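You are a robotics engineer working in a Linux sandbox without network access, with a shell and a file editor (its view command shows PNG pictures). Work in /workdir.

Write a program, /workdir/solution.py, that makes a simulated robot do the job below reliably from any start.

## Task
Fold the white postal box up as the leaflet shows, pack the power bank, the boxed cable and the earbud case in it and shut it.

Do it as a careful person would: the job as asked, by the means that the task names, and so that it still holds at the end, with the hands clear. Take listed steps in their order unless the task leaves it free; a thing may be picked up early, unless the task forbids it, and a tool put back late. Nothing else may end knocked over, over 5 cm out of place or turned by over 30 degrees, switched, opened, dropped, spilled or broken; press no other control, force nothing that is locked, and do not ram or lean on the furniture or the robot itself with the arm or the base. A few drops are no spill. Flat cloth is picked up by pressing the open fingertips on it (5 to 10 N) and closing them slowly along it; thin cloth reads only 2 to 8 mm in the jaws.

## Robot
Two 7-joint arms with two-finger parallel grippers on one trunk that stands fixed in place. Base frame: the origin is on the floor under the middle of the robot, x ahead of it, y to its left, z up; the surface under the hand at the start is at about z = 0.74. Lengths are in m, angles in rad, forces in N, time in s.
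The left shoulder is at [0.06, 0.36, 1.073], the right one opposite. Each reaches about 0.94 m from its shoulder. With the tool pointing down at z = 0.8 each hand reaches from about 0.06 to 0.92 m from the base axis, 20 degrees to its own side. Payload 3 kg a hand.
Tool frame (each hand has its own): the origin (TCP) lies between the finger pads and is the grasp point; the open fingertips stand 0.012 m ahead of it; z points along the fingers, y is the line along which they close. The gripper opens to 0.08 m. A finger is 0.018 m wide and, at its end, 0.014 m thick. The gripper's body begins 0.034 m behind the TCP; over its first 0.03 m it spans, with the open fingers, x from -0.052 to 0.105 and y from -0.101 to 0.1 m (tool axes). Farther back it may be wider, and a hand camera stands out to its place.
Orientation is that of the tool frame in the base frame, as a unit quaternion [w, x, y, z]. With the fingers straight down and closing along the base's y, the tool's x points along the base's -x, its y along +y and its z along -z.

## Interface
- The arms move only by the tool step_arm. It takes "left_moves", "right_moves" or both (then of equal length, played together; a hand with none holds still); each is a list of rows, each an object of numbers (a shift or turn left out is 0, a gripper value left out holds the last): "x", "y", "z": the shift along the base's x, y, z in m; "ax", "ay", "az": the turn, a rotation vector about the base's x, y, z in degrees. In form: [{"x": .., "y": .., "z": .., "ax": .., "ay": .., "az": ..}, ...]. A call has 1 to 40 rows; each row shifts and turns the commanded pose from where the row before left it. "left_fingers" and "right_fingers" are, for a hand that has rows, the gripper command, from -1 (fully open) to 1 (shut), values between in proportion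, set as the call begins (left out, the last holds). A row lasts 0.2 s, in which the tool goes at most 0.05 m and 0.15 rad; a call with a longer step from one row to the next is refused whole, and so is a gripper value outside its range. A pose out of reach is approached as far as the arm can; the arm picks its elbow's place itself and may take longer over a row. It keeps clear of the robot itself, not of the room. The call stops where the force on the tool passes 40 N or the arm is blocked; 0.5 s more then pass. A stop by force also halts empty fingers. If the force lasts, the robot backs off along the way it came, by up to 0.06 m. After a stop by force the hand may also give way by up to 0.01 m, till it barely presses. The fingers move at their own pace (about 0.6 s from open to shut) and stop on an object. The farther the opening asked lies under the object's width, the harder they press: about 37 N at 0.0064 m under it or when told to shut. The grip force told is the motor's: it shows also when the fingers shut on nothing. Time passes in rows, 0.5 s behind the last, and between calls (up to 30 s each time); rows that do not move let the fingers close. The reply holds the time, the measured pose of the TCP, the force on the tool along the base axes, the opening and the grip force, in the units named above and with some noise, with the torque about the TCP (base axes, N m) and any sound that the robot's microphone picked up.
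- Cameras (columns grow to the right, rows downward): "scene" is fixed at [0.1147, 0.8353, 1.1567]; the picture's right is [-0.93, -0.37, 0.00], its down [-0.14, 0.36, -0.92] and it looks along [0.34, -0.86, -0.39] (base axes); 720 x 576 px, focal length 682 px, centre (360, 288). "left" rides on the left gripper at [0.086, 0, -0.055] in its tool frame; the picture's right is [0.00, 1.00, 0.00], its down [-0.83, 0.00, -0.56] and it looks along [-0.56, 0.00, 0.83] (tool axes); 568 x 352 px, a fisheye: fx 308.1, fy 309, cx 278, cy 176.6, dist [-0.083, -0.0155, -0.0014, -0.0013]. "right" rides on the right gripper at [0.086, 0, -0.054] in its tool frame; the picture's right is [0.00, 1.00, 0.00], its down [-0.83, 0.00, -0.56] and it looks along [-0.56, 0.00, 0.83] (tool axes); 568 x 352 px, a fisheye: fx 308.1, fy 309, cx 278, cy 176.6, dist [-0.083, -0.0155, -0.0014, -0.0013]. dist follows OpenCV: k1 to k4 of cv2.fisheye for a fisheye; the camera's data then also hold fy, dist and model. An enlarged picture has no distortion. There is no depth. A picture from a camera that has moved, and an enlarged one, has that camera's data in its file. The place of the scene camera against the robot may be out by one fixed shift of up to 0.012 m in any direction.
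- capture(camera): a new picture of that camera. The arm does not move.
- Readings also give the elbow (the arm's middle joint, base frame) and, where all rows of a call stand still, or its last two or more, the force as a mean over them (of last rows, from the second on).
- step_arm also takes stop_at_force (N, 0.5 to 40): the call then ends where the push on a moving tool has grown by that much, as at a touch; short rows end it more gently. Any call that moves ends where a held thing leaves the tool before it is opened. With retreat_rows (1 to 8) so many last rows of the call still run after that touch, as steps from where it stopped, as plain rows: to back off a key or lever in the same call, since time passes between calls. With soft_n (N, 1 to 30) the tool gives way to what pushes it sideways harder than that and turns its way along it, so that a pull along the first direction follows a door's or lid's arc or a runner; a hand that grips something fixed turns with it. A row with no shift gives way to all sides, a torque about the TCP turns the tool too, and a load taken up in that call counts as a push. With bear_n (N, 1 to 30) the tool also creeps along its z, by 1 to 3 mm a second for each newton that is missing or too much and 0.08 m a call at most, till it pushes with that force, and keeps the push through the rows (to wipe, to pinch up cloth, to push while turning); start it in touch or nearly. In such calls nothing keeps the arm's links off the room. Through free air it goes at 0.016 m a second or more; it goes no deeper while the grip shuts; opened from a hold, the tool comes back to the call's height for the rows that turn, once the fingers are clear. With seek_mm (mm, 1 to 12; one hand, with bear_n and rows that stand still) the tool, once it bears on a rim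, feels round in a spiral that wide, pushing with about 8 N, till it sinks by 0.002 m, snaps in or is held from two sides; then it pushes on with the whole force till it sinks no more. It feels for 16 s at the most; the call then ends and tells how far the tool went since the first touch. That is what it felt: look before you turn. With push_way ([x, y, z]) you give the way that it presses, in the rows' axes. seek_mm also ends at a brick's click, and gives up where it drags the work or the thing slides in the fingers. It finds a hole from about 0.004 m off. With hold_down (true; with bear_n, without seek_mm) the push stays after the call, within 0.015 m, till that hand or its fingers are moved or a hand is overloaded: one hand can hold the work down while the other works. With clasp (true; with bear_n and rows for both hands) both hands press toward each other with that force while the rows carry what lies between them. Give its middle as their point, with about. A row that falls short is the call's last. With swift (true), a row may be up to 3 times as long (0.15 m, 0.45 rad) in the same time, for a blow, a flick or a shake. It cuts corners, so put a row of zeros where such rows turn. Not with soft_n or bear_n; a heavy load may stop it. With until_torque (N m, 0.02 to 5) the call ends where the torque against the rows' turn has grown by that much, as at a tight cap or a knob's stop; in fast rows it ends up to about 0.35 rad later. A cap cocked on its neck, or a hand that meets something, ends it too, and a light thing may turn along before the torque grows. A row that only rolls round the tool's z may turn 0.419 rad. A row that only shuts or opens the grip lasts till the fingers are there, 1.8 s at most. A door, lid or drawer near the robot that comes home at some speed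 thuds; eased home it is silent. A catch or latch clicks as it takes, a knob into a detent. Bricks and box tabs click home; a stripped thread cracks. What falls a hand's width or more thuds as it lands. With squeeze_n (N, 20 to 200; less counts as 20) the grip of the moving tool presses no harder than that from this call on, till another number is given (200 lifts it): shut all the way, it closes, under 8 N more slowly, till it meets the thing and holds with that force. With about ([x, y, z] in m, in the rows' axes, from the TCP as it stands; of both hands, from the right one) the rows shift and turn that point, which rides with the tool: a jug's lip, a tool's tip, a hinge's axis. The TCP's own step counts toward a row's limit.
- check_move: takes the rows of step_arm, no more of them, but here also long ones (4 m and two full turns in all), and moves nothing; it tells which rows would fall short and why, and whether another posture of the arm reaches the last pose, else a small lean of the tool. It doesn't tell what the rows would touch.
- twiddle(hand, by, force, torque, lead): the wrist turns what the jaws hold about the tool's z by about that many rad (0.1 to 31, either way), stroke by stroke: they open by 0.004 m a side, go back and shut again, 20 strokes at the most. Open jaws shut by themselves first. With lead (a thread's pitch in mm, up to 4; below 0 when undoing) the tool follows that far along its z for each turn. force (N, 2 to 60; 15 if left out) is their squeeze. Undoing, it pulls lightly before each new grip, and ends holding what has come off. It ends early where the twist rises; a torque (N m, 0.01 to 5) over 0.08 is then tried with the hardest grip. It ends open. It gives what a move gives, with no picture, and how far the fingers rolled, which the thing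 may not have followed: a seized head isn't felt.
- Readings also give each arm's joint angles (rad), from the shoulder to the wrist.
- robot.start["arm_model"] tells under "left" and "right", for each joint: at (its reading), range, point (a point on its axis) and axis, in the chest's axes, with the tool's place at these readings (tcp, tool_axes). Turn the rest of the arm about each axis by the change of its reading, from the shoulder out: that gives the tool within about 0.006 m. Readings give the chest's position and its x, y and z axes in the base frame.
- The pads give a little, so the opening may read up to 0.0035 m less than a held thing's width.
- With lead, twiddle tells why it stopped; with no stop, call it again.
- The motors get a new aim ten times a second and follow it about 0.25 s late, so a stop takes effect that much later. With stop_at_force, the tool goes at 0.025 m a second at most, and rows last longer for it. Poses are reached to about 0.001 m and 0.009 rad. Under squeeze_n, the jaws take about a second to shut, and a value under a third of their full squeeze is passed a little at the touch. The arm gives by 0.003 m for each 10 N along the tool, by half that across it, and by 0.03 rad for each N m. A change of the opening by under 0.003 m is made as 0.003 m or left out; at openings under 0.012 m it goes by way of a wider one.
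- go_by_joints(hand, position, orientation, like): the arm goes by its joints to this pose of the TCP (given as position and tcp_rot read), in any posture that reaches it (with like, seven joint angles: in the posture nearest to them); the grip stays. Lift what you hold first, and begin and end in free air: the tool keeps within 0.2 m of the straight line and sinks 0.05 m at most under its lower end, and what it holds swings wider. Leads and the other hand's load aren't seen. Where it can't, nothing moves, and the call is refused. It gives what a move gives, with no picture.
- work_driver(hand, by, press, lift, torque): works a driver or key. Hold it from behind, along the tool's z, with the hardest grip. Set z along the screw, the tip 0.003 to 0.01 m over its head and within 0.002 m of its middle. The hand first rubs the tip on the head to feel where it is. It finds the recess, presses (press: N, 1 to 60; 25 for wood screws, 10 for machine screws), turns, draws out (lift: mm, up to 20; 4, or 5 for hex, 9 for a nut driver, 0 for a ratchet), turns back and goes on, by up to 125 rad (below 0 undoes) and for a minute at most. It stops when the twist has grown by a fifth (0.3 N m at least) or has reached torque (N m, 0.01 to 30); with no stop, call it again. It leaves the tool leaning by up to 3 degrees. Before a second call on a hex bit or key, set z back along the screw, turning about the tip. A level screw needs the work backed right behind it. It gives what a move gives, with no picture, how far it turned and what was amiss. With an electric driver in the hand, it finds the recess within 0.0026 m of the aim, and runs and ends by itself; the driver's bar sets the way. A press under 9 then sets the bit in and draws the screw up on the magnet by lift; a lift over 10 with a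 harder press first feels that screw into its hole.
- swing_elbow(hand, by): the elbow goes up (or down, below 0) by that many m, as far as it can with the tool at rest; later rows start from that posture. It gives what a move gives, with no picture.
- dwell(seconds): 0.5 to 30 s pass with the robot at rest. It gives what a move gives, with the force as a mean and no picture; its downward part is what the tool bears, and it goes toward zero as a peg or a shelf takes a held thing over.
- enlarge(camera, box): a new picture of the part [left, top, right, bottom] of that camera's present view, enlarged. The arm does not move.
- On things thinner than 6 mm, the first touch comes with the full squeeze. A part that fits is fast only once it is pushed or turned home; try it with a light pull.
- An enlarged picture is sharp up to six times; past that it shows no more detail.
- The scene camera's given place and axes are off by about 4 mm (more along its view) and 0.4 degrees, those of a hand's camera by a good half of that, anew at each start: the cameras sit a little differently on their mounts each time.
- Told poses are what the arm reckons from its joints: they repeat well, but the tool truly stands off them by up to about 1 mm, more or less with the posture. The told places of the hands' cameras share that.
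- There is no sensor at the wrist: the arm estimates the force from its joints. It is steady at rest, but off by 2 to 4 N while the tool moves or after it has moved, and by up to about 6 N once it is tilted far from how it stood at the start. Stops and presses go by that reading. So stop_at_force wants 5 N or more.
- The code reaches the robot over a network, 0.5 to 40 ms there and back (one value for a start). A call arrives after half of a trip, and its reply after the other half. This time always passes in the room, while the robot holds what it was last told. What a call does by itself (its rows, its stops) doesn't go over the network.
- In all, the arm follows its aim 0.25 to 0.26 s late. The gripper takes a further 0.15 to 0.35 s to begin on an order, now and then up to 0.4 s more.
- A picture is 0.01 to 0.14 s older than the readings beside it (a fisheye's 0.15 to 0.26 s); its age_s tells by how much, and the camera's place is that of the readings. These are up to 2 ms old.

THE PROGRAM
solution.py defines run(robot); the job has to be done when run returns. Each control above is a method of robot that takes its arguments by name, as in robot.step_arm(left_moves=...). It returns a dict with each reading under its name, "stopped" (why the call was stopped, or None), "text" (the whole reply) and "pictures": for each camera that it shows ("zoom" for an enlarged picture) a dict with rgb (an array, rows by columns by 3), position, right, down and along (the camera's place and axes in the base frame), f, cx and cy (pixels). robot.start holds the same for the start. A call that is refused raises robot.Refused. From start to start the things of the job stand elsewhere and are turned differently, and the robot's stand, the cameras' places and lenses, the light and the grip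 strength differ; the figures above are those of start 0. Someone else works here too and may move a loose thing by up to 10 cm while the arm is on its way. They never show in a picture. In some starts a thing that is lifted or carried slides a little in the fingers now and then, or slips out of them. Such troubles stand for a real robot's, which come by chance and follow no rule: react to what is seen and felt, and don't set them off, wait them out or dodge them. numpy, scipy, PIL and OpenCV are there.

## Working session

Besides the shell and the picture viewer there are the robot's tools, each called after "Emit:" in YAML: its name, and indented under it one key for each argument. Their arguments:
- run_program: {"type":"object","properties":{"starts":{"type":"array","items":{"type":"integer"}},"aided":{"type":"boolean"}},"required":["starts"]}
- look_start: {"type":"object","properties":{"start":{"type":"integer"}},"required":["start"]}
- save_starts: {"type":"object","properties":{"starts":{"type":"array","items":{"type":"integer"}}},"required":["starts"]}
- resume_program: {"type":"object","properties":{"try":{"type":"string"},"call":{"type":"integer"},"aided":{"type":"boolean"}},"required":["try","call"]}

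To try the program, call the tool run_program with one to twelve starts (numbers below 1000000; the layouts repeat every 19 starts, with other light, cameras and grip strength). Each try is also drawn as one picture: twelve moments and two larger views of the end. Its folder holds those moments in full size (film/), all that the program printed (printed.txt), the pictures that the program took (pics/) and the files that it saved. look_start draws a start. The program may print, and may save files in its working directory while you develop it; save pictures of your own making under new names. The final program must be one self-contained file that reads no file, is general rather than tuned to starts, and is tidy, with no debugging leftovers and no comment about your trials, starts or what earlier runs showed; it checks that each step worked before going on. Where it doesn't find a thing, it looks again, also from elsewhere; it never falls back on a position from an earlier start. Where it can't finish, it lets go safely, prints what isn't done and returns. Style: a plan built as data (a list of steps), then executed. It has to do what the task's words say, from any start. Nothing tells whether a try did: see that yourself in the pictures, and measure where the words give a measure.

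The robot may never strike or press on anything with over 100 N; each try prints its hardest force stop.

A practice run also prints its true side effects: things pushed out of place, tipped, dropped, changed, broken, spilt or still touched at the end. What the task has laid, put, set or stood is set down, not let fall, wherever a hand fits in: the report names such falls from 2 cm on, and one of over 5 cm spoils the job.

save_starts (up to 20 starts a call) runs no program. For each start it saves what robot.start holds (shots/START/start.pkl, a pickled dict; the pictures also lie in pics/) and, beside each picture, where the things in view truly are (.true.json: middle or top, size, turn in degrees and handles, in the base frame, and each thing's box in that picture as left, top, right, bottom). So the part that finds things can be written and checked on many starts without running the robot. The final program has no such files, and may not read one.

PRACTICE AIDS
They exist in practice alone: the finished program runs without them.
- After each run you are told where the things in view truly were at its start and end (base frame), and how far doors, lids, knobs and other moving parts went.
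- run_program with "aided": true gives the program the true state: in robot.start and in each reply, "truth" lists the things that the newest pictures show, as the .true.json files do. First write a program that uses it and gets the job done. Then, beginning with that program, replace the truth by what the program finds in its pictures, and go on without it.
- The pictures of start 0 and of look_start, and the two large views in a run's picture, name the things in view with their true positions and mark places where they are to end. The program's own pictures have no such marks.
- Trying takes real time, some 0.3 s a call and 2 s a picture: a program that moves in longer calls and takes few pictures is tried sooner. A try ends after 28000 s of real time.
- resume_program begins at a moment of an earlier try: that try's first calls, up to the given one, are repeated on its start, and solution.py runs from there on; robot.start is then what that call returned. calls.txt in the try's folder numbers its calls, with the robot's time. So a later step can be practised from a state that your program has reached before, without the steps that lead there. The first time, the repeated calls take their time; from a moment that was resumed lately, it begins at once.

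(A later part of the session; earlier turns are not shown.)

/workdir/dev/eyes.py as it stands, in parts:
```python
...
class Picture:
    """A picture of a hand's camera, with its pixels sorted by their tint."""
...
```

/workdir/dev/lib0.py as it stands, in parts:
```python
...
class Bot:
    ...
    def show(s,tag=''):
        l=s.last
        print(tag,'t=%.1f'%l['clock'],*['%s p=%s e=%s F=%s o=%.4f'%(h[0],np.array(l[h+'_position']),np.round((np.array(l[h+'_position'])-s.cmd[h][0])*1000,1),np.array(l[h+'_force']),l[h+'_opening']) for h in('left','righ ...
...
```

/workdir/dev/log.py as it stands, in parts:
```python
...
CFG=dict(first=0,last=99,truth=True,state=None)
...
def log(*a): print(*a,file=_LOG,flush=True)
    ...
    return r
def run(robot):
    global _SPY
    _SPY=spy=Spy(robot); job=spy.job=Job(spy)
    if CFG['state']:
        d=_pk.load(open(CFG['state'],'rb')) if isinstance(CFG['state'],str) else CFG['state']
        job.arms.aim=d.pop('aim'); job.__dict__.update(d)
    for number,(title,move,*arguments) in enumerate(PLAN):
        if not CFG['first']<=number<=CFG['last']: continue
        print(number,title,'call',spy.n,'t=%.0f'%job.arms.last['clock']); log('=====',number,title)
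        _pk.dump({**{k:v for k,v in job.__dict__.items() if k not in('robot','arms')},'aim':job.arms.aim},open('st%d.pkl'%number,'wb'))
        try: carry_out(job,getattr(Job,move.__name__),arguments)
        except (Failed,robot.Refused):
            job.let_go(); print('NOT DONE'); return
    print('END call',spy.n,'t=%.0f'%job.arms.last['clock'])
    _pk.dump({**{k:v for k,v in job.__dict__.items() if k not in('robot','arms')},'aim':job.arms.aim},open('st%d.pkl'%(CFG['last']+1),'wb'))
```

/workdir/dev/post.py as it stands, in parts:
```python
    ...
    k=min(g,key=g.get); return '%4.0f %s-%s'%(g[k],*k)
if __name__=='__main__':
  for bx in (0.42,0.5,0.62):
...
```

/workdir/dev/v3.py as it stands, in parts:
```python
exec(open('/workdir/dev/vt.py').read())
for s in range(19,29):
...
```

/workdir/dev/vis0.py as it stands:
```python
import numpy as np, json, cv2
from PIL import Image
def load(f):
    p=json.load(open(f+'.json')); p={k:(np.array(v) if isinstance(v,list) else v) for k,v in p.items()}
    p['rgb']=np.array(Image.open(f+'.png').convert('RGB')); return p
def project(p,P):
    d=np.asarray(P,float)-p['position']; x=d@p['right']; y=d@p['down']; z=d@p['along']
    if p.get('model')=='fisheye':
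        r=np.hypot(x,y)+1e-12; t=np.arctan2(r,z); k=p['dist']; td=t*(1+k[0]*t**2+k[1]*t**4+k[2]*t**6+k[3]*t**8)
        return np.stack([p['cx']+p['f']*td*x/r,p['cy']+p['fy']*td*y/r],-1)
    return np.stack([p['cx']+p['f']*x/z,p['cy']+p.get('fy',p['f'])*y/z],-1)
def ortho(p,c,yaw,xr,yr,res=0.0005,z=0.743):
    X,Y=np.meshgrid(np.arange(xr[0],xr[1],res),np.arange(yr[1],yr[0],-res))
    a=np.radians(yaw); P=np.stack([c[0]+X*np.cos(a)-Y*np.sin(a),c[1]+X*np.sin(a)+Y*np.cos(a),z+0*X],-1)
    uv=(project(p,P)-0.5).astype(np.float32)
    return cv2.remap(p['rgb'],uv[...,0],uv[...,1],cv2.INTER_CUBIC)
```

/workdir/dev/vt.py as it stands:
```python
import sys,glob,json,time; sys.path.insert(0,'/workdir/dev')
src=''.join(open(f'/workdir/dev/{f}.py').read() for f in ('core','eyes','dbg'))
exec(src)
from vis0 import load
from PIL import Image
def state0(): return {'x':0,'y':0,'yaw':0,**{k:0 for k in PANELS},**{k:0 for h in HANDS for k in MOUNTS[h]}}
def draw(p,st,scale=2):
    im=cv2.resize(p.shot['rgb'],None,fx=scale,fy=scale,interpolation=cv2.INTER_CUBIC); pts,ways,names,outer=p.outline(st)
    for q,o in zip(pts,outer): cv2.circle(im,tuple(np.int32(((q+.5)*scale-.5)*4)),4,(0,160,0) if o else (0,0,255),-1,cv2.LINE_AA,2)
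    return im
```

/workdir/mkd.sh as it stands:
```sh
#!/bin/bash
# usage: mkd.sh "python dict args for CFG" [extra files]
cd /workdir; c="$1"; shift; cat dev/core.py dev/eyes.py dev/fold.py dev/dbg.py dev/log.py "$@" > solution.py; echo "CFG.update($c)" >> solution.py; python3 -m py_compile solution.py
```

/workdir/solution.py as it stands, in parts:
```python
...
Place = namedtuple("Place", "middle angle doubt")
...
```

Emit:
run_program:
  starts: [7]
  aided: true

```text
start 7: the program crashed; ended at 18 s after 13 calls; force stops 0; side effects: none; picture: runs/072_start7/film.png
truly, at the start (base frame, m): white postal box middle [0.511, 0.1, 0.741], turned 178.0 degrees; power bank middle [0.564, 0.424, 0.75], turned -126.0 degrees; white postal box inside top [0.511, 0.098, 0.743], turned 178.0 degrees; boxed cable middle [0.449, -0.3, 0.75], turned -57.0 degrees; earbud case middle [0.679, -0.266, 0.75], turned -43.0 degrees; white postal box lid flap middle [0.501, -0.183, 0.741], turned to 0.0 degrees (shut 90.0, open 0.0); white postal box left lid wing middle [0.618, -0.101, 0.741], turned to 0.0 degrees (shut 90.0, open 0.0); white postal box inner wall middle [0.516, 0.25, 0.741], turned to 0.0 degrees (shut 90.0, open 0.0); white postal box lid middle [0.504, -0.094, 0.741], turned to 0.0 degrees (shut 90.0, open 0.0); white postal box wall top middle [0.516, 0.225, 0.741], turned to -0.0 degrees (shut 90.0, open 0.0); white postal box front wall middle [0.515, 0.199, 0.741], turned to -0.0 degrees (shut 90.0, open 0.0); white postal box left front ear middle [0.639, 0.197, 0.741], turned to -0.0 degrees (shut 90.0, open 0.0); white postal box right front ear middle [0.391, 0.206, 0.741], turned to -0.0 degrees (shut 90.0, open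 0.0); white postal box right lid wing middle [0.39, -0.092, 0.741], turned to 0.0 degrees (shut 90.0, open 0.0); white postal box left back ear middle [0.631, -0.003, 0.741], turned to 0.0 degrees (shut 90.0, open 0.0); white postal box back wall middle [0.507, 0.0, 0.741], turned to -0.0 degrees (shut 90.0, open 0.0)
truly, at the end (base frame, m): white postal box middle [0.511, 0.1, 0.741], turned 178.0 degrees; power bank middle [0.564, 0.424, 0.75], turned -126.0 degrees; white postal box inside top [0.511, 0.098, 0.743], turned 178.0 degrees; boxed cable middle [0.449, -0.3, 0.75], turned -57.0 degrees; earbud case middle [0.679, -0.266, 0.75], turned -43.0 degrees; white postal box lid flap middle [0.501, -0.183, 0.741], turned to 0.0 degrees (shut 90.0, open 0.0); white postal box right front ear middle [0.391, 0.206, 0.741], turned to -0.0 degrees (shut 90.0, open 0.0); white postal box front wall middle [0.515, 0.199, 0.741], turned to -0.0 degrees (shut 90.0, open 0.0); white postal box wall top middle [0.516, 0.225, 0.741], turned to -0.0 degrees (shut 90.0, open 0.0); white postal box inner wall middle [0.516, 0.25, 0.741], turned to 0.0 degrees (shut 90.0, open 0.0); white postal box right side middle [0.387, 0.104, 0.741], turned to 0.0 degrees (shut 90.0, open 0.0); white postal box lid middle [0.504, -0.094, 0.741], turned to 0.0 degrees (shut 90.0, open 0.0); white postal box right lid wing middle [0.39, -0.092, 0.741], turned to 0.0 degrees (shut 90.0, open 0.0); white postal box left front ear middle [0.639, 0.197, 0.741], turned to -0.0 degrees (shut 90.0, open 0.0); white postal box left lid wing middle [0.618, -0.101, 0.741], turned to 0.0 degrees (shut 90.0, open 0.0); white postal box right back ear middle [0.384, 0.006, 0.741], turned to 0.0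 degrees (shut 90.0, open 0.0)
truly, parts that move: white postal box lid flap turns from 90 (shut) to 0 (open) degrees: 0 at the start, 0 to 0 on the way, 0 at the end; white postal box left lid wing turns from 90 (shut) to 0 (open) degrees: 0 at the start, 0 to 0 on the way, 0 at the end; white postal box inner wall turns from 90 (shut) to 0 (open) degrees: 0 at the start, 0 to 0 on the way, 0 at the end; white postal box lid turns from 90 (shut) to 0 (open) degrees: 0 at the start, 0 to 0 on the way, 0 at the end; white postal box wall top turns from 90 (shut) to 0 (open) degrees: -0 at the start, -0 to -0 on the way, -0 at the end; white postal box front wall turns from 90 (shut) to 0 (open) degrees: -0 at the start, -0 to -0 on the way, -0 at the end; white postal box left front ear turns from 90 (shut) to 0 (open) degrees: -0 at the start, -0 to -0 on the way, -0 at the end; white postal box right front ear turns from 90 (shut) to 0 (open) degrees: -0 at the start, -0 to -0 on the way, -0 at the end
0 find the things call 0 t=0
     survey 12 err [ 0.9  1.2 -0.1] 
1 make room for the blank call 13 t=13
Traceback (most recent call last):
  File "solution.py", line 1085, in run
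    _pk.dump({**{k:v for k,v in job.__dict__.items() if k not in('robot','arms')},'aim':job.arms.aim},open('st%d.pkl'%number,'wb'))
    ~~~~~~~~^^^^^^^^^^^^^^^^^^^^^^^^^^^^^^^^^^^^^^^^^^^^^^^^^^^^^^^^^^^^^^^^^^^^^^^^^^^^^^^^^^^^^^^^^^^^^^^^^^^^^^^^^^^^^^^^^^^^^^^
_pickle.PicklingError: Can't pickle <class '<run_path>.Place'>: import of module '<run_path>' failed
```

```bash
cd /workdir && python3 - <<'E'
s=open('dev/log.py').read()
s=s.replace("_pk.dump({**{k:v for k,v in job.__dict__.items() if k not in('robot','arms')},'aim':job.arms.aim},open('st%d.pkl'%number,'wb'))","_save(job,number)")
s=s.replace("_pk.dump({**{k:v for k,v in job.__dict__.items() if k not in('robot','arms')},'aim':job.arms.aim},open('st%d.pkl'%(CFG['last']+1),'wb'))","_save(job,CFG['last']+1)")
s=s.replace("""        d=_pk.load(open(CFG['state'],'rb')) if isinstance(CFG['state'],str) else CFG['state']
        job.arms.aim=d.pop('aim'); job.__dict__.update(d)
""","""        import base64,zlib; d=_pk.loads(zlib.decompress(base64.b64decode(CFG['state'])))
        job.arms.aim=d.pop('aim'); spy.n=d.pop('call'); job.__dict__.update(d); job.items={k:Place(*v) for k,v in job.items.items()}
""")
s=s.replace("def run(robot):","""def _save(job,n):
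    _pk.dump({**{k:v for k,v in job.__dict__.items() if k not in('robot','arms')},'items':{k:tuple(v) for k,v in job.items.items()},'aim':job.arms.aim,'call':job.robot.n},open('st%d.pkl'%n,'wb'))
def run(robot):""")
open('dev/log.py','w').write(s)
E
cat > res.sh <<'E'
#!/bin/bash
# usage: res.sh RUN STEP "cfg" [extra]  -> builds solution.py resuming at plan step STEP of that run; prints the call
cd /workdir; d=$(ls -d runs/$1* | tail -1); st=$2; c="$3"; shift 3; ./mkd.sh "first=$st,$c" "$@"
python3 - $d/st$st.pkl <<'P'
import sys,base64,zlib,pickle
b=open(sys.argv[1],'rb').read(); open('solution.py','a').write("CFG['state']=%r\n"%base64.b64encode(zlib.compress(b)).decode()); print(sys.argv[1],'call',pickle.loads(b)['call'])
P
E
cat > lg.sh <<'E'
#!/bin/bash
# usage: lg.sh RUN from to : log lines of plan steps from..to
d=$(ls -d /workdir/runs/$1* | tail -1); awk -v a=$2 -v b=${3:-$2} '/^=====/{on=($2>=a&&$2<=b)} on' $d/log.txt | sed -e 's/  */ /g; s/\[ /[/g; s/ step / /' | cut -c1-${W:-170}
E
chmod +x res.sh lg.sh; ./mkd.sh "last=8"
```

```text
(no output)
```

Emit:
run_program:
  starts: [7]
  aided: true

```text
start 7: the program ran to its end; ended at 279 s after 175 calls; force stops 0; side effects: post box back is still touched; picture: runs/073_start7/film.png
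truly, at the start (base frame, m): white postal box middle [0.511, 0.1, 0.741], turned 178.0 degrees; power bank middle [0.564, 0.424, 0.75], turned -126.0 degrees; white postal box inside top [0.511, 0.098, 0.743], turned 178.0 degrees; boxed cable middle [0.449, -0.3, 0.75], turned -57.0 degrees; earbud case middle [0.679, -0.266, 0.75], turned -43.0 degrees; white postal box lid flap middle [0.501, -0.183, 0.741], turned to 0.0 degrees (shut 90.0, open 0.0); white postal box left lid wing middle [0.618, -0.101, 0.741], turned to 0.0 degrees (shut 90.0, open 0.0); white postal box inner wall middle [0.516, 0.25, 0.741], turned to 0.0 degrees (shut 90.0, open 0.0); white postal box lid middle [0.504, -0.094, 0.741], turned to 0.0 degrees (shut 90.0, open 0.0); white postal box wall top middle [0.516, 0.225, 0.741], turned to -0.0 degrees (shut 90.0, open 0.0); white postal box front wall middle [0.515, 0.199, 0.741], turned to -0.0 degrees (shut 90.0, open 0.0); white postal box left front ear middle [0.639, 0.197, 0.741], turned to -0.0 degrees (shut 90.0, open 0.0); white postal box right front ear middle [0.391, 0.206, 0.741], turned to -0.0 degrees (shut 90.0, open 0.0); white postal box right lid wing middle [0.39, -0.092, 0.741], turned to 0.0 degrees (shut 90.0, open 0.0); white postal box left back ear middle [0.631, -0.003, 0.741], turned to 0.0 degrees (shut 90.0, open 0.0); white postal box back wall middle [0.507, 0.0, 0.741], turned to -0.0 degrees (shut 90.0, open 0.0)
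truly, at the end (base frame, m): white postal box middle [0.502, 0.06, 0.742], turned 180.0 degrees; power bank middle [0.564, 0.424, 0.75], turned -126.0 degrees; white postal box inside top [0.502, 0.058, 0.743], turned 180.0 degrees; boxed cable middle [0.451, -0.383, 0.75], turned -180.0 degrees; earbud case middle [0.699, -0.363, 0.75], turned 0.0 degrees; white postal box back wall middle [0.502, -0.039, 0.741], turned to -0.0 degrees (shut 90.0, open 0.0); white postal box lid middle [0.501, -0.133, 0.742], turned to 0.1 degrees (shut 90.0, open 0.0); white postal box left back ear middle [0.617, -0.036, 0.763], turned to -29.6 degrees (shut 90.0, open 0.0); white postal box right back ear middle [0.384, -0.033, 0.763], turned to -36.9 degrees (shut 90.0, open 0.0); white postal box left lid wing middle [0.615, -0.137, 0.742], turned to 0.0 degrees (shut 90.0, open 0.0); white postal box right lid wing middle [0.387, -0.136, 0.742], turned to 0.1 degrees (shut 90.0, open 0.0); white postal box left side middle [0.605, 0.059, 0.764], turned to 87.8 degrees (shut 90.0, open 0.0); white postal box right side middle [0.4, 0.061, 0.764], turned to 88.4 degrees (shut 90.0, open 0.0); white postal box lid flap middle [0.5, -0.223, 0.742], turned to 0.0 degrees (shut 90.0, open 0.0); white postal box inner wall middle [0.503, 0.21, 0.742], turned to 0.1 degrees (shut 90.0, open 0.0); white postal box wall top middle [0.503, 0.185, 0.742], turned to 0.2 degrees (shut 90.0, open 0.0)
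truly, parts that move: white postal box lid flap turns from 90 (shut) to 0 (open) degrees: 0 at the start, 0 to 0 on the way, 0 at the end; white postal box left lid wing turns from 90 (shut) to 0 (open) degrees: 0 at the start, 0 to 0 on the way, 0 at the end; white postal box inner wall turns from 90 (shut) to 0 (open) degrees: 0 at the start, 0 to 0.1 on the way, 0.1 at the end; white postal box lid turns from 90 (shut) to 0 (open) degrees: 0 at the start, -0.1 to 0.1 on the way, 0.1 at the end; white postal box wall top turns from 90 (shut) to 0 (open) degrees: -0 at the start, -0 to 0.2 on the way, 0.2 at the end; white postal box front wall turns from 90 (shut) to 0 (open) degrees: -0 at the start, -0.1 to -0 on the way, -0.1 at the end; white postal box left front ear turns from 90 (shut) to 0 (open) degrees: -0 at the start, -55.5 to 154.6 on the way, 90.6 at the end; white postal box right front ear turns from 90 (shut) to 0 (open) degrees: -0 at the start, -65.9 to 155 on the way, 91 at the end
0 find the things call 0 t=0
     survey 12 err [ 1.   1.2 -0.1] 
1 make room for the blank call 13 t=13
2 lay the blank square call 51 t=68
     look 56 err [ 1.1  1.5 -0.2] 
     square_up 76 err [ 1.3  1.8 -0.2] 
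3 lift the far side call 77 t=102
     look 84 err [ 1.2  1.5 -0.1] 
     look 102 err [ 0.8  1.6 -0.1] fside=14/12
4 lift the near side call 103 t=132
     look 119 err [ 1.   1.1 -0.2] nside=24/24 nbear=-4/0
5 fold the far side up call 120 t=152
     look 128 err [ 1.1  1.3 -0.2] 
     look 139 err [ 1.6  1.2 -0.1] fside=112/92 ffear=-1/-30 fbear=0/-30
6 fold the near side up call 140 t=194
     look 150 err [2.  2.1 0.1] nside=110/94 nfear=-2/-37 nbear=0/-37
7 fold the far front ear in call 151 t=226
     look 158 err [ 0.8  1.2 -0.1] 
     look 166 err [ 1.4  1.2 -0. ] 
8 fold the near front ear in call 167 t=255
     look 174 err [ 0.8  1.9 -0.1] nside=88/88
END call 175 t=278
```

```bash
cd /workdir && cat > dev/show.py <<'E'
exec(open('/workdir/dev/vt.py').read())
import pickle
def looks(run):
    d=sorted(glob.glob(f'/workdir/runs/{run}*'))[-1]; R=pickle.load(open(d+'/rec.pkl','rb'))
    return d,[r for r in R if r[0]=='look']
def pic(d,n,cam): return Picture(cam,load(f'{d}/pics/{n:03d}_{cam}'))
if __name__=='__main__':
    d,L=looks(sys.argv[1]); ims=[]; mode=sys.argv[2]; sc=1.4
    for _,n,cam,moved,before,est,tr in L:
        if str(n) in sys.argv[3:]:
            p=pic(d,n,cam); im=draw(p,est if mode=='e' else {**est,**tr},sc) if mode!='r' else cv2.resize(p.shot['rgb'],None,fx=sc,fy=sc,interpolation=cv2.INTER_CUBIC)
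            cv2.putText(im,str(n),(5,20),0,0.7,(255,255,0),2); ims.append(im)
    if len(ims)%2: ims.append(ims[0]*0)
    Image.fromarray(np.vstack([np.hstack(ims[i:i+2]) for i in range(0,len(ims),2)])).save('/workdir/pics/t.png')
E
python3 dev/show.py 073 r 102 150 166 174; ./lg.sh 073 1 3 | head -90
```

```text
===== 1 make room for the blank
14 t20 *W [-19.2 -230.3 230.1] F[-1 1 -1] o80 j6 1.4 1.3
15 t21 *L [5. 430.1 229.9] F[1 -2 -2] o80 j6 1.4 1.4
16 t22 go_b *L [4.6 429.8 230. ] F[0 -1 -1] o80 j6 1.4 1.3
17 t24 *L [3.1 401.7 170.4] F[-1 -1 -1] o80 j6 1.4 1.2
18 t25 *L [-47.8 402.8 151.2] F[1 -2 -3] o80 j6 1.4 1.2
 ITEM boxed cable [-0.4 -1.3] -0 doubt 1.1
20 t26 *L [-47.9 402.7 60.5] F[0 -2 -2] o80 j6 1.4 1.0
 ITEM boxed cable [0.2 -1.7] -1 doubt 1.5
22 t28 *L [-47.1 403.4 35.6] F[0 -1 -1] o66 j6 1.4 1.0
23 t29 *L [-47.4 403.2 6.3] F[0 -1 -2] o66 j6 1.4 1.0
24 t31 *L [-47.4 403.3 6.4] F[0 -1 -2] o43 j6 1.4 1.0
25 t32 dwel j6 1.4 1.0
26 t37 *L [-44.2 484.1 35.9] F[1 -2 -2] o43 j6 1.4 0.9
27 t38 *L [-44.2 484. 34.6] F[1 -3 -4] o43 j6 1.4 0.9
28 t40 *L [-44. 484.8 6.1] F[1 -1 -2] o43 stopped in row 7 (right hand): the force on the tool changed by as much as was asked; the commanded pose now lies on the row's l
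29 t41 *L [-44. 484.8 6.1] F[1 -1 -2] o51 j6 1.4 0.9
30 t42 *L [-44.7 483.9 80.3] F[1 -3 -3] o51 j6 1.4 1.0
31 t44 *L [-44.3 484.7 169.9] F[1 -1 -2] o51 j6 1.4 1.1
32 t45 *L [4.1 428.9 169.8] F[-1 -1 -2] o51 j6 1.4 1.1
33 t45 *W [-18.7 -230.2 229.9] F[-1 0 -2] o80 j6 1.4 1.1
34 t46 *L [4.2 429.1 170.2] F[-2 -1 -2] o51 j6 1.4 1.1
35 t48 go_b *L [4.8 429.3 169.9] F[-1 -1 -1] o51 j6 1.4 1.0
36 t49 *L [2.2 367.3 169.7] F[1 -2 -3] o80 j6 1.4 1.0
37 t50 *L [180.5 360.4 149.5] F[0 -2 -3] o80 j6 1.4 1.1
 ITEM earbud case [1.2 -2.9] 1 doubt 2.1
39 t52 *L [181.9 362.7 59.9] F[-1 -2 -1] o80 j6 1.4 1.0
 ITEM earbud case [-0. -2.2] 0 doubt 1.6
41 t53 *L [180.7 362. 35. ] F[0 -1 -2] o66 j6 1.4 1.0
42 t54 *L [180.6 361.8 5.4] F[0 -2 -3] o66 j6 1.4 0.9
43 t57 *L [180.7 362. 5.5] F[1 -3 -3] o44 j6 1.4 0.9
44 t58 dwel j6 1.4 0.9
45 t60 *L [205.2 456.6 35.9] F[1 -1 -1] o44 j6 1.4 1.0
46 t61 *L [205.2 455.6 33.4] F[0 -2 -2] o44 j6 1.4 1.0
47 t63 *L [205.4 455.5 5.4] F[1 -2 2] o44 j6 1.4 1.0
48 t64 *L [205.4 455.7 3.8] F[-1 0 -2] o50 j6 1.4 1.0
49 t66 *L [204.8 455.5 79.4] F[0 -1 1] o50 j6 1.4 1.1
50 t67 *L [205.3 455.7 169.3] F[0 -2 -1] o50 j6 1.4 1.2
51 t68 *L [4.2 430.5 169.7] F[0 -1 -1] o50 j6 1.4 1.0
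===== 2 lay the blank square
52 t70 *W [-0. -150.7 170.1] F[1 0 0] o80 j6 1.3 1.0
53 t71 go_b *W [-0.1 -150.3 170.4] F[-1 0 -2] o80 j6 0.9 1.0
54 t72 *L [0. 330.5 169.5] F[0 -1 -2] o80 j6 0.9 1.0
55 t75 go_b *L [-0. 329.9 169.9] F[1 -2 -2] o80 j6 0.9 0.8
 LOOK (56, 'left') [1.1 1.5 -0.2] | x 0.5120 y 0.0981 yaw 177.74
58 t77 *W [-0.5 -38.6 79.5] F[0 1 -2] o80 *L [-0. 189.8 80.1] F[2 -2 -1] o80 j6 0.5 0.4
59 t78 *W [-0.5 -39.5 13.5] F[0 0 -2] o80 *L [-0.8 190.3 14.1] F[0 -1 -1] o80 j6 0.4 0.3
60 t80 *W [-0. -39.9 5.8] F[-2 -2 14] o80 *L [0. 190. 5.5] F[-1 -2 11] o80 j6 0.4 0.3
61 t82 *W [-9.6 -2.2 5.8] F[2 -6 14] o80 *L [-2.7 227.7 5.9] F[3 -5 10] o80 j6 0.3 0.3
62 t83 *W [-11.4 -0.4 79.8] F[1 0 -3] o80 *L [-3. 229.5 80.3] F[-1 -2 -2] o80 j6 0.5 0.4
63 t86 *W [0.5 -149.8 169.6] F[0 0 -1] o80 j6 0.8 0.4
64 t88 *L [-0.2 330.1 169.8] F[0 -2 -2] o80 j6 0.8 0.8
67 t91 *W [-0.6 -39.5 79.8] F[-1 0 -3] o80 *L [-1. 190. 79.8] F[1 -1 -2] o80 j6 0.5 0.4
68 t92 *W [-0.1 -39.7 13.6] F[0 0 -2] o80 *L [-0.3 190.7 13.6] F[-1 -3 -1] o80 j6 0.4 0.3
69 t94 *W [-0.3 -40. 5.7] F[-4 -4 15] o80 *L [0.1 190.5 5.4] F[0 0 12] o80 j6 0.4 0.3
70 t94 *W [-0.4 -40. 5.8] F[-1 2 11] o80 *L [0.1 190.4 5.5] F[0 -2 13] o80 j6 0.4 0.3
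71 t96 *W [-5. -38. 5.9] F[4 -3 13] o80 *L [-1.2 193. 5.6] F[3 -5 11] o80 j6 0.3 0.3
72 t97 *W [-8.1 -36.7 80. ] F[0 0 -2] o80 *L [-1.6 195.4 80.2] F[0 -1 -2] o80 j6 0.5 0.4
73 t100 *W [-0.1 -149.2 170.2] F[0 -1 -1] o80 j6 0.8 0.4
74 t102 *L [-0.1 330.6 170. ] F[0 -2 -2] o80 j6 0.8 0.8
 LOOK (76, 'right') [1.3 1.8 -0.2] | x 0.5020 y 0.0605 yaw 179.63
===== 3 lift the far side
78 t106 *L [-0.4 29.4 79.9] F[0 -2 -1] o80 j6 0.8 0.4
79 t107 *L [-0.4 28.6 14.7] F[0 -3 -2] o80 j6 0.8 0.4
80 t108 *L [-0.2 28.8 6. ] F[-2 3 20] o80 j6 0.8 0.3
81 t109 *L [-0.1 28.8 6. ] F[-1 -1 24] o80 j6 0.8 0.3
82 t110 *L [-0.1 28.8 6. ] F[-1 -1 24] o80 j6 0.8 0.3
83 t111 *L [-0.1 28.8 5.9] F[-1 -1 26] o80 j6 0.8 0.3
 LOOK (84, 'left') [1.2 1.5 -0.1] | x 0.5018 y 0.0609 yaw 179.68
86 t113 *W [112.2 -114.3 83.7] F[0 1 -2] o80 L [-0. 28.9 5.9] F[-2 0 28] o80 j6 0.7 0.3
87 t114 *W [111.9 -23.9 84. ] F[0 -1 -2] o80 L [-0. 28.9 5.9] F[-2 -1 29] o80 j6 0.6 0.3
88 t115 *W [111.2 -23.3 12. ] F[1 -1 -4] o80 L [-0. 28.9 5.9] F[-2 0 29] o80 j6 0.5 0.3
89 t116 *W [111.4 -23. 5.5] F[1 -1 5] o80 L [-0. 28.9 5.9] F[-1 -1 28] o80 j6 0.5 0.3
90 t117 *W [111.4 -23. 5.6] F[1 0 2] o80 L [-0. 28.9 5.9] F[-1 -1 29] o80 j6 0.5 0.3
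91 t118 *W [107.1 -23.5 5.9] F[3 -1 1] o80 L [-0. 28.9 5.9] F[-2 -1 29] o80 j6 0.5 0.3
92 t119 *W [107.1 -23.5 5.8] F[2 0 3] o80 L [-0. 28.9 5.9] F[-2 -1 29] o80 j6 0.5 0.3
93 t120 *W [107.2 -23.5 5.6] F[2 0 5] o80 L [-0. 28.9 5.9] F[-1 -1 29] o80 j6 0.5 0.3
94 t121 *W [107.1 -23.6 5.6] F[2 0 3] o80 L [-0. 28.9 5.9] F[-1 -1 29] o80 j6 0.5 0.3
95 t122 *W [106.5 -23.8 6. ] F[12 1 1] o80 L [-0.1 28.8 5.9] F[-2 0 29] o80 j6 0.5 0.3
96 t122 *W [106.3 -24. 6.1] F[13 0 0] o80 L [-0.3 28.7 5.9] F[-3 -1 29] o80 j6 0.5 0.3
97 t125 *W [78.2 -23.9 39.3] F[0 -1 -3] o80 L [-1.3 28.5 5.7] F[-4 0 28] o80 j6 0.5 0.3
98 t127 *W [112.5 -23.5 31.6] F[-1 1 -2] o80 L [-1.2 28.5 5.7] F[-5 0 28] o80 j6 0.6 0.3
99 t128 *W [113.8 -24. 80.3] F[-1 0 -3] o80 L [-1.2 28.5 5.7] F[-5 1 29] o80 j6 0.6 0.3
100 t130 *W [112.5 -115.1 81.1] F[-2 0 -1] o80 L [-1.2 28.5 5.7] F[-3 -1 28] o80 j6 0.7 0.3
101 t132 *W [0.1 -149.9 169.6] F[0 0 0] o80 L [-1.2 28.6 5.7] F[-4 -1 28] o80 j6 0.8 0.3
 LOOK (102, 'left') [0.8 1.6 -0.1] fside=14/12 | x 0.5001 y 0.0610 yaw 180.30Traceback (most recent call last):
  File "/workdir/dev/show.py", line 11, in <module>
    p=pic(d,n,cam); im=draw(p,est if mode=='e' else {**est,**tr},sc) if mode!='r' else cv2.resize(p.shot['rgb'],None,fx=sc,fy=sc,interpolation=cv2.INTER_CUBIC)
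  File "/workdir/dev/show.py", line 6, in pic
    def pic(d,n,cam): return Picture(cam,load(f'{d}/pics/{n:03d}_{cam}'))
                                         ~~~~^^^^^^^^^^^^^^^^^^^^^^^^^^^
  File "/workdir/dev/vis0.py", line 4, in load
    p=json.load(open(f+'.json')); p={k:(np.array(v) if isinstance(v,list) else v) for k,v in p.items()}
                ~~~~^^^^^^^^^^^
FileNotFoundError: [Errno 2] No such file or directory: '/workdir/runs/073_start7/pics/102_left.json'
```

View /workdir/pics/t.png

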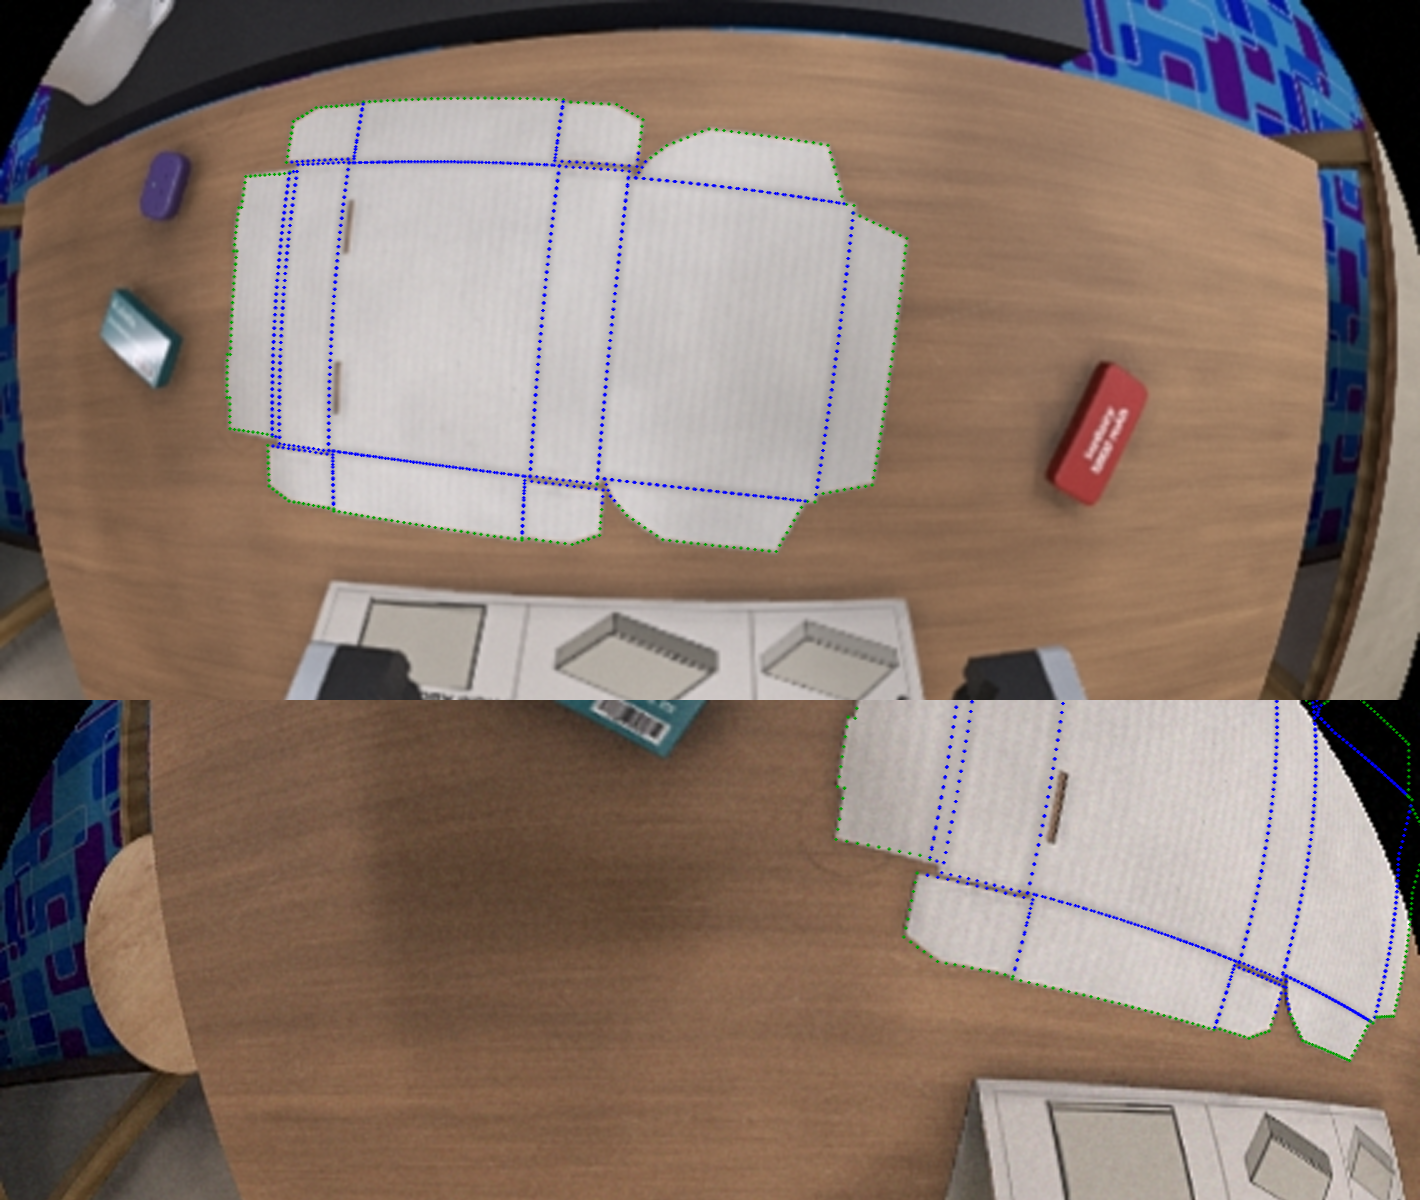

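```bash
cd /workdir && ls runs/073_start7 runs/073_start7/pics | tr '\n' ' '; sed -n '100,104p' runs/073_start7/calls.txt
```

```text
runs/073_start7: calls.txt film film.png log.txt pics printed.txt rec.pkl solution.py st0.pkl st1.pkl st2.pkl st3.pkl st4.pkl st5.pkl st6.pkl st7.pkl st8.pkl st9.pkl  runs/073_start7/pics: 000_left.json 000_left.png 000_right.json 000_right.png 000_scene.json 000_scene.png 003_left.json 003_left.png 004_right.json 004_right.png 006_left.json 006_left.png 007_right.json 007_right.png 013_left.json 013_left.png 014_right.json 014_right.png 015_scene.json 015_scene.png 022_right.json 022_right.png 024_right.json 024_right.png 045_right.json 045_right.png 047_right.json 047_right.png 067_left.json 067_left.png 068_scene.json 068_scene.png 078_left.json 078_left.png 079_right.json 079_right.png 090_left.json 090_left.png 091_right.json 091_right.png 092_scene.json 092_scene.png 100_left.json 100_left.png 101_scene.json 101_scene.png 120_left.json 120_left.png 121_scene.json 121_scene.png 139_left.json 139_left.png 140_scene.json 140_scene.png 148_left.json 148_left.png 149_scene.json 149_scene.png 161_left.json 161_left.png 162_scene.json 162_scene.png 173_left.json 173_left.png 174_scene.json 174_scene.png 181_left.json 181_left.png 182_scene.json 182_scene.png 190_left.json 190_left.png 191_scene.json 191_scene.png 199_left.json 199_left.png 200_scene.json 200_scene.png 100 129.5 s step_arm
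101 131.8 s step_arm
102 131.8 s capture
103 132.3 s capture
104 133.6 s step_arm
```

```bash
cd /workdir && python3 - <<'E'
s=open('dev/show.py').read()
s=s.replace("""    return d,[r for r in R if r[0]=='look']
def pic(d,n,cam): return Picture(cam,load(f'{d}/pics/{n:03d}_{cam}'))""","""    fs=sorted([f[:-4] for f in glob.glob(d+'/pics/*.png') if 'scene' not in f and '/000_' not in f],key=lambda f:int(f.split('/')[-1].split('_')[0]))
    for r,f in zip([r for r in R if r[0]=='pic'],fs): FILES[d,r[1]]=f; TRUTH[d,r[1]]=r[3]; assert f.endswith(r[2])
    return d,[r for r in R if r[0]=='look']
FILES={}; TRUTH={}
def pic(d,n,cam=None): f=FILES[d,n]; return Picture(f.split('_')[-1],load(f))""")
open('dev/show.py','w').write(s)
E
python3 dev/show.py 073 r 102 150 166 174
```

```text
(no output)
```

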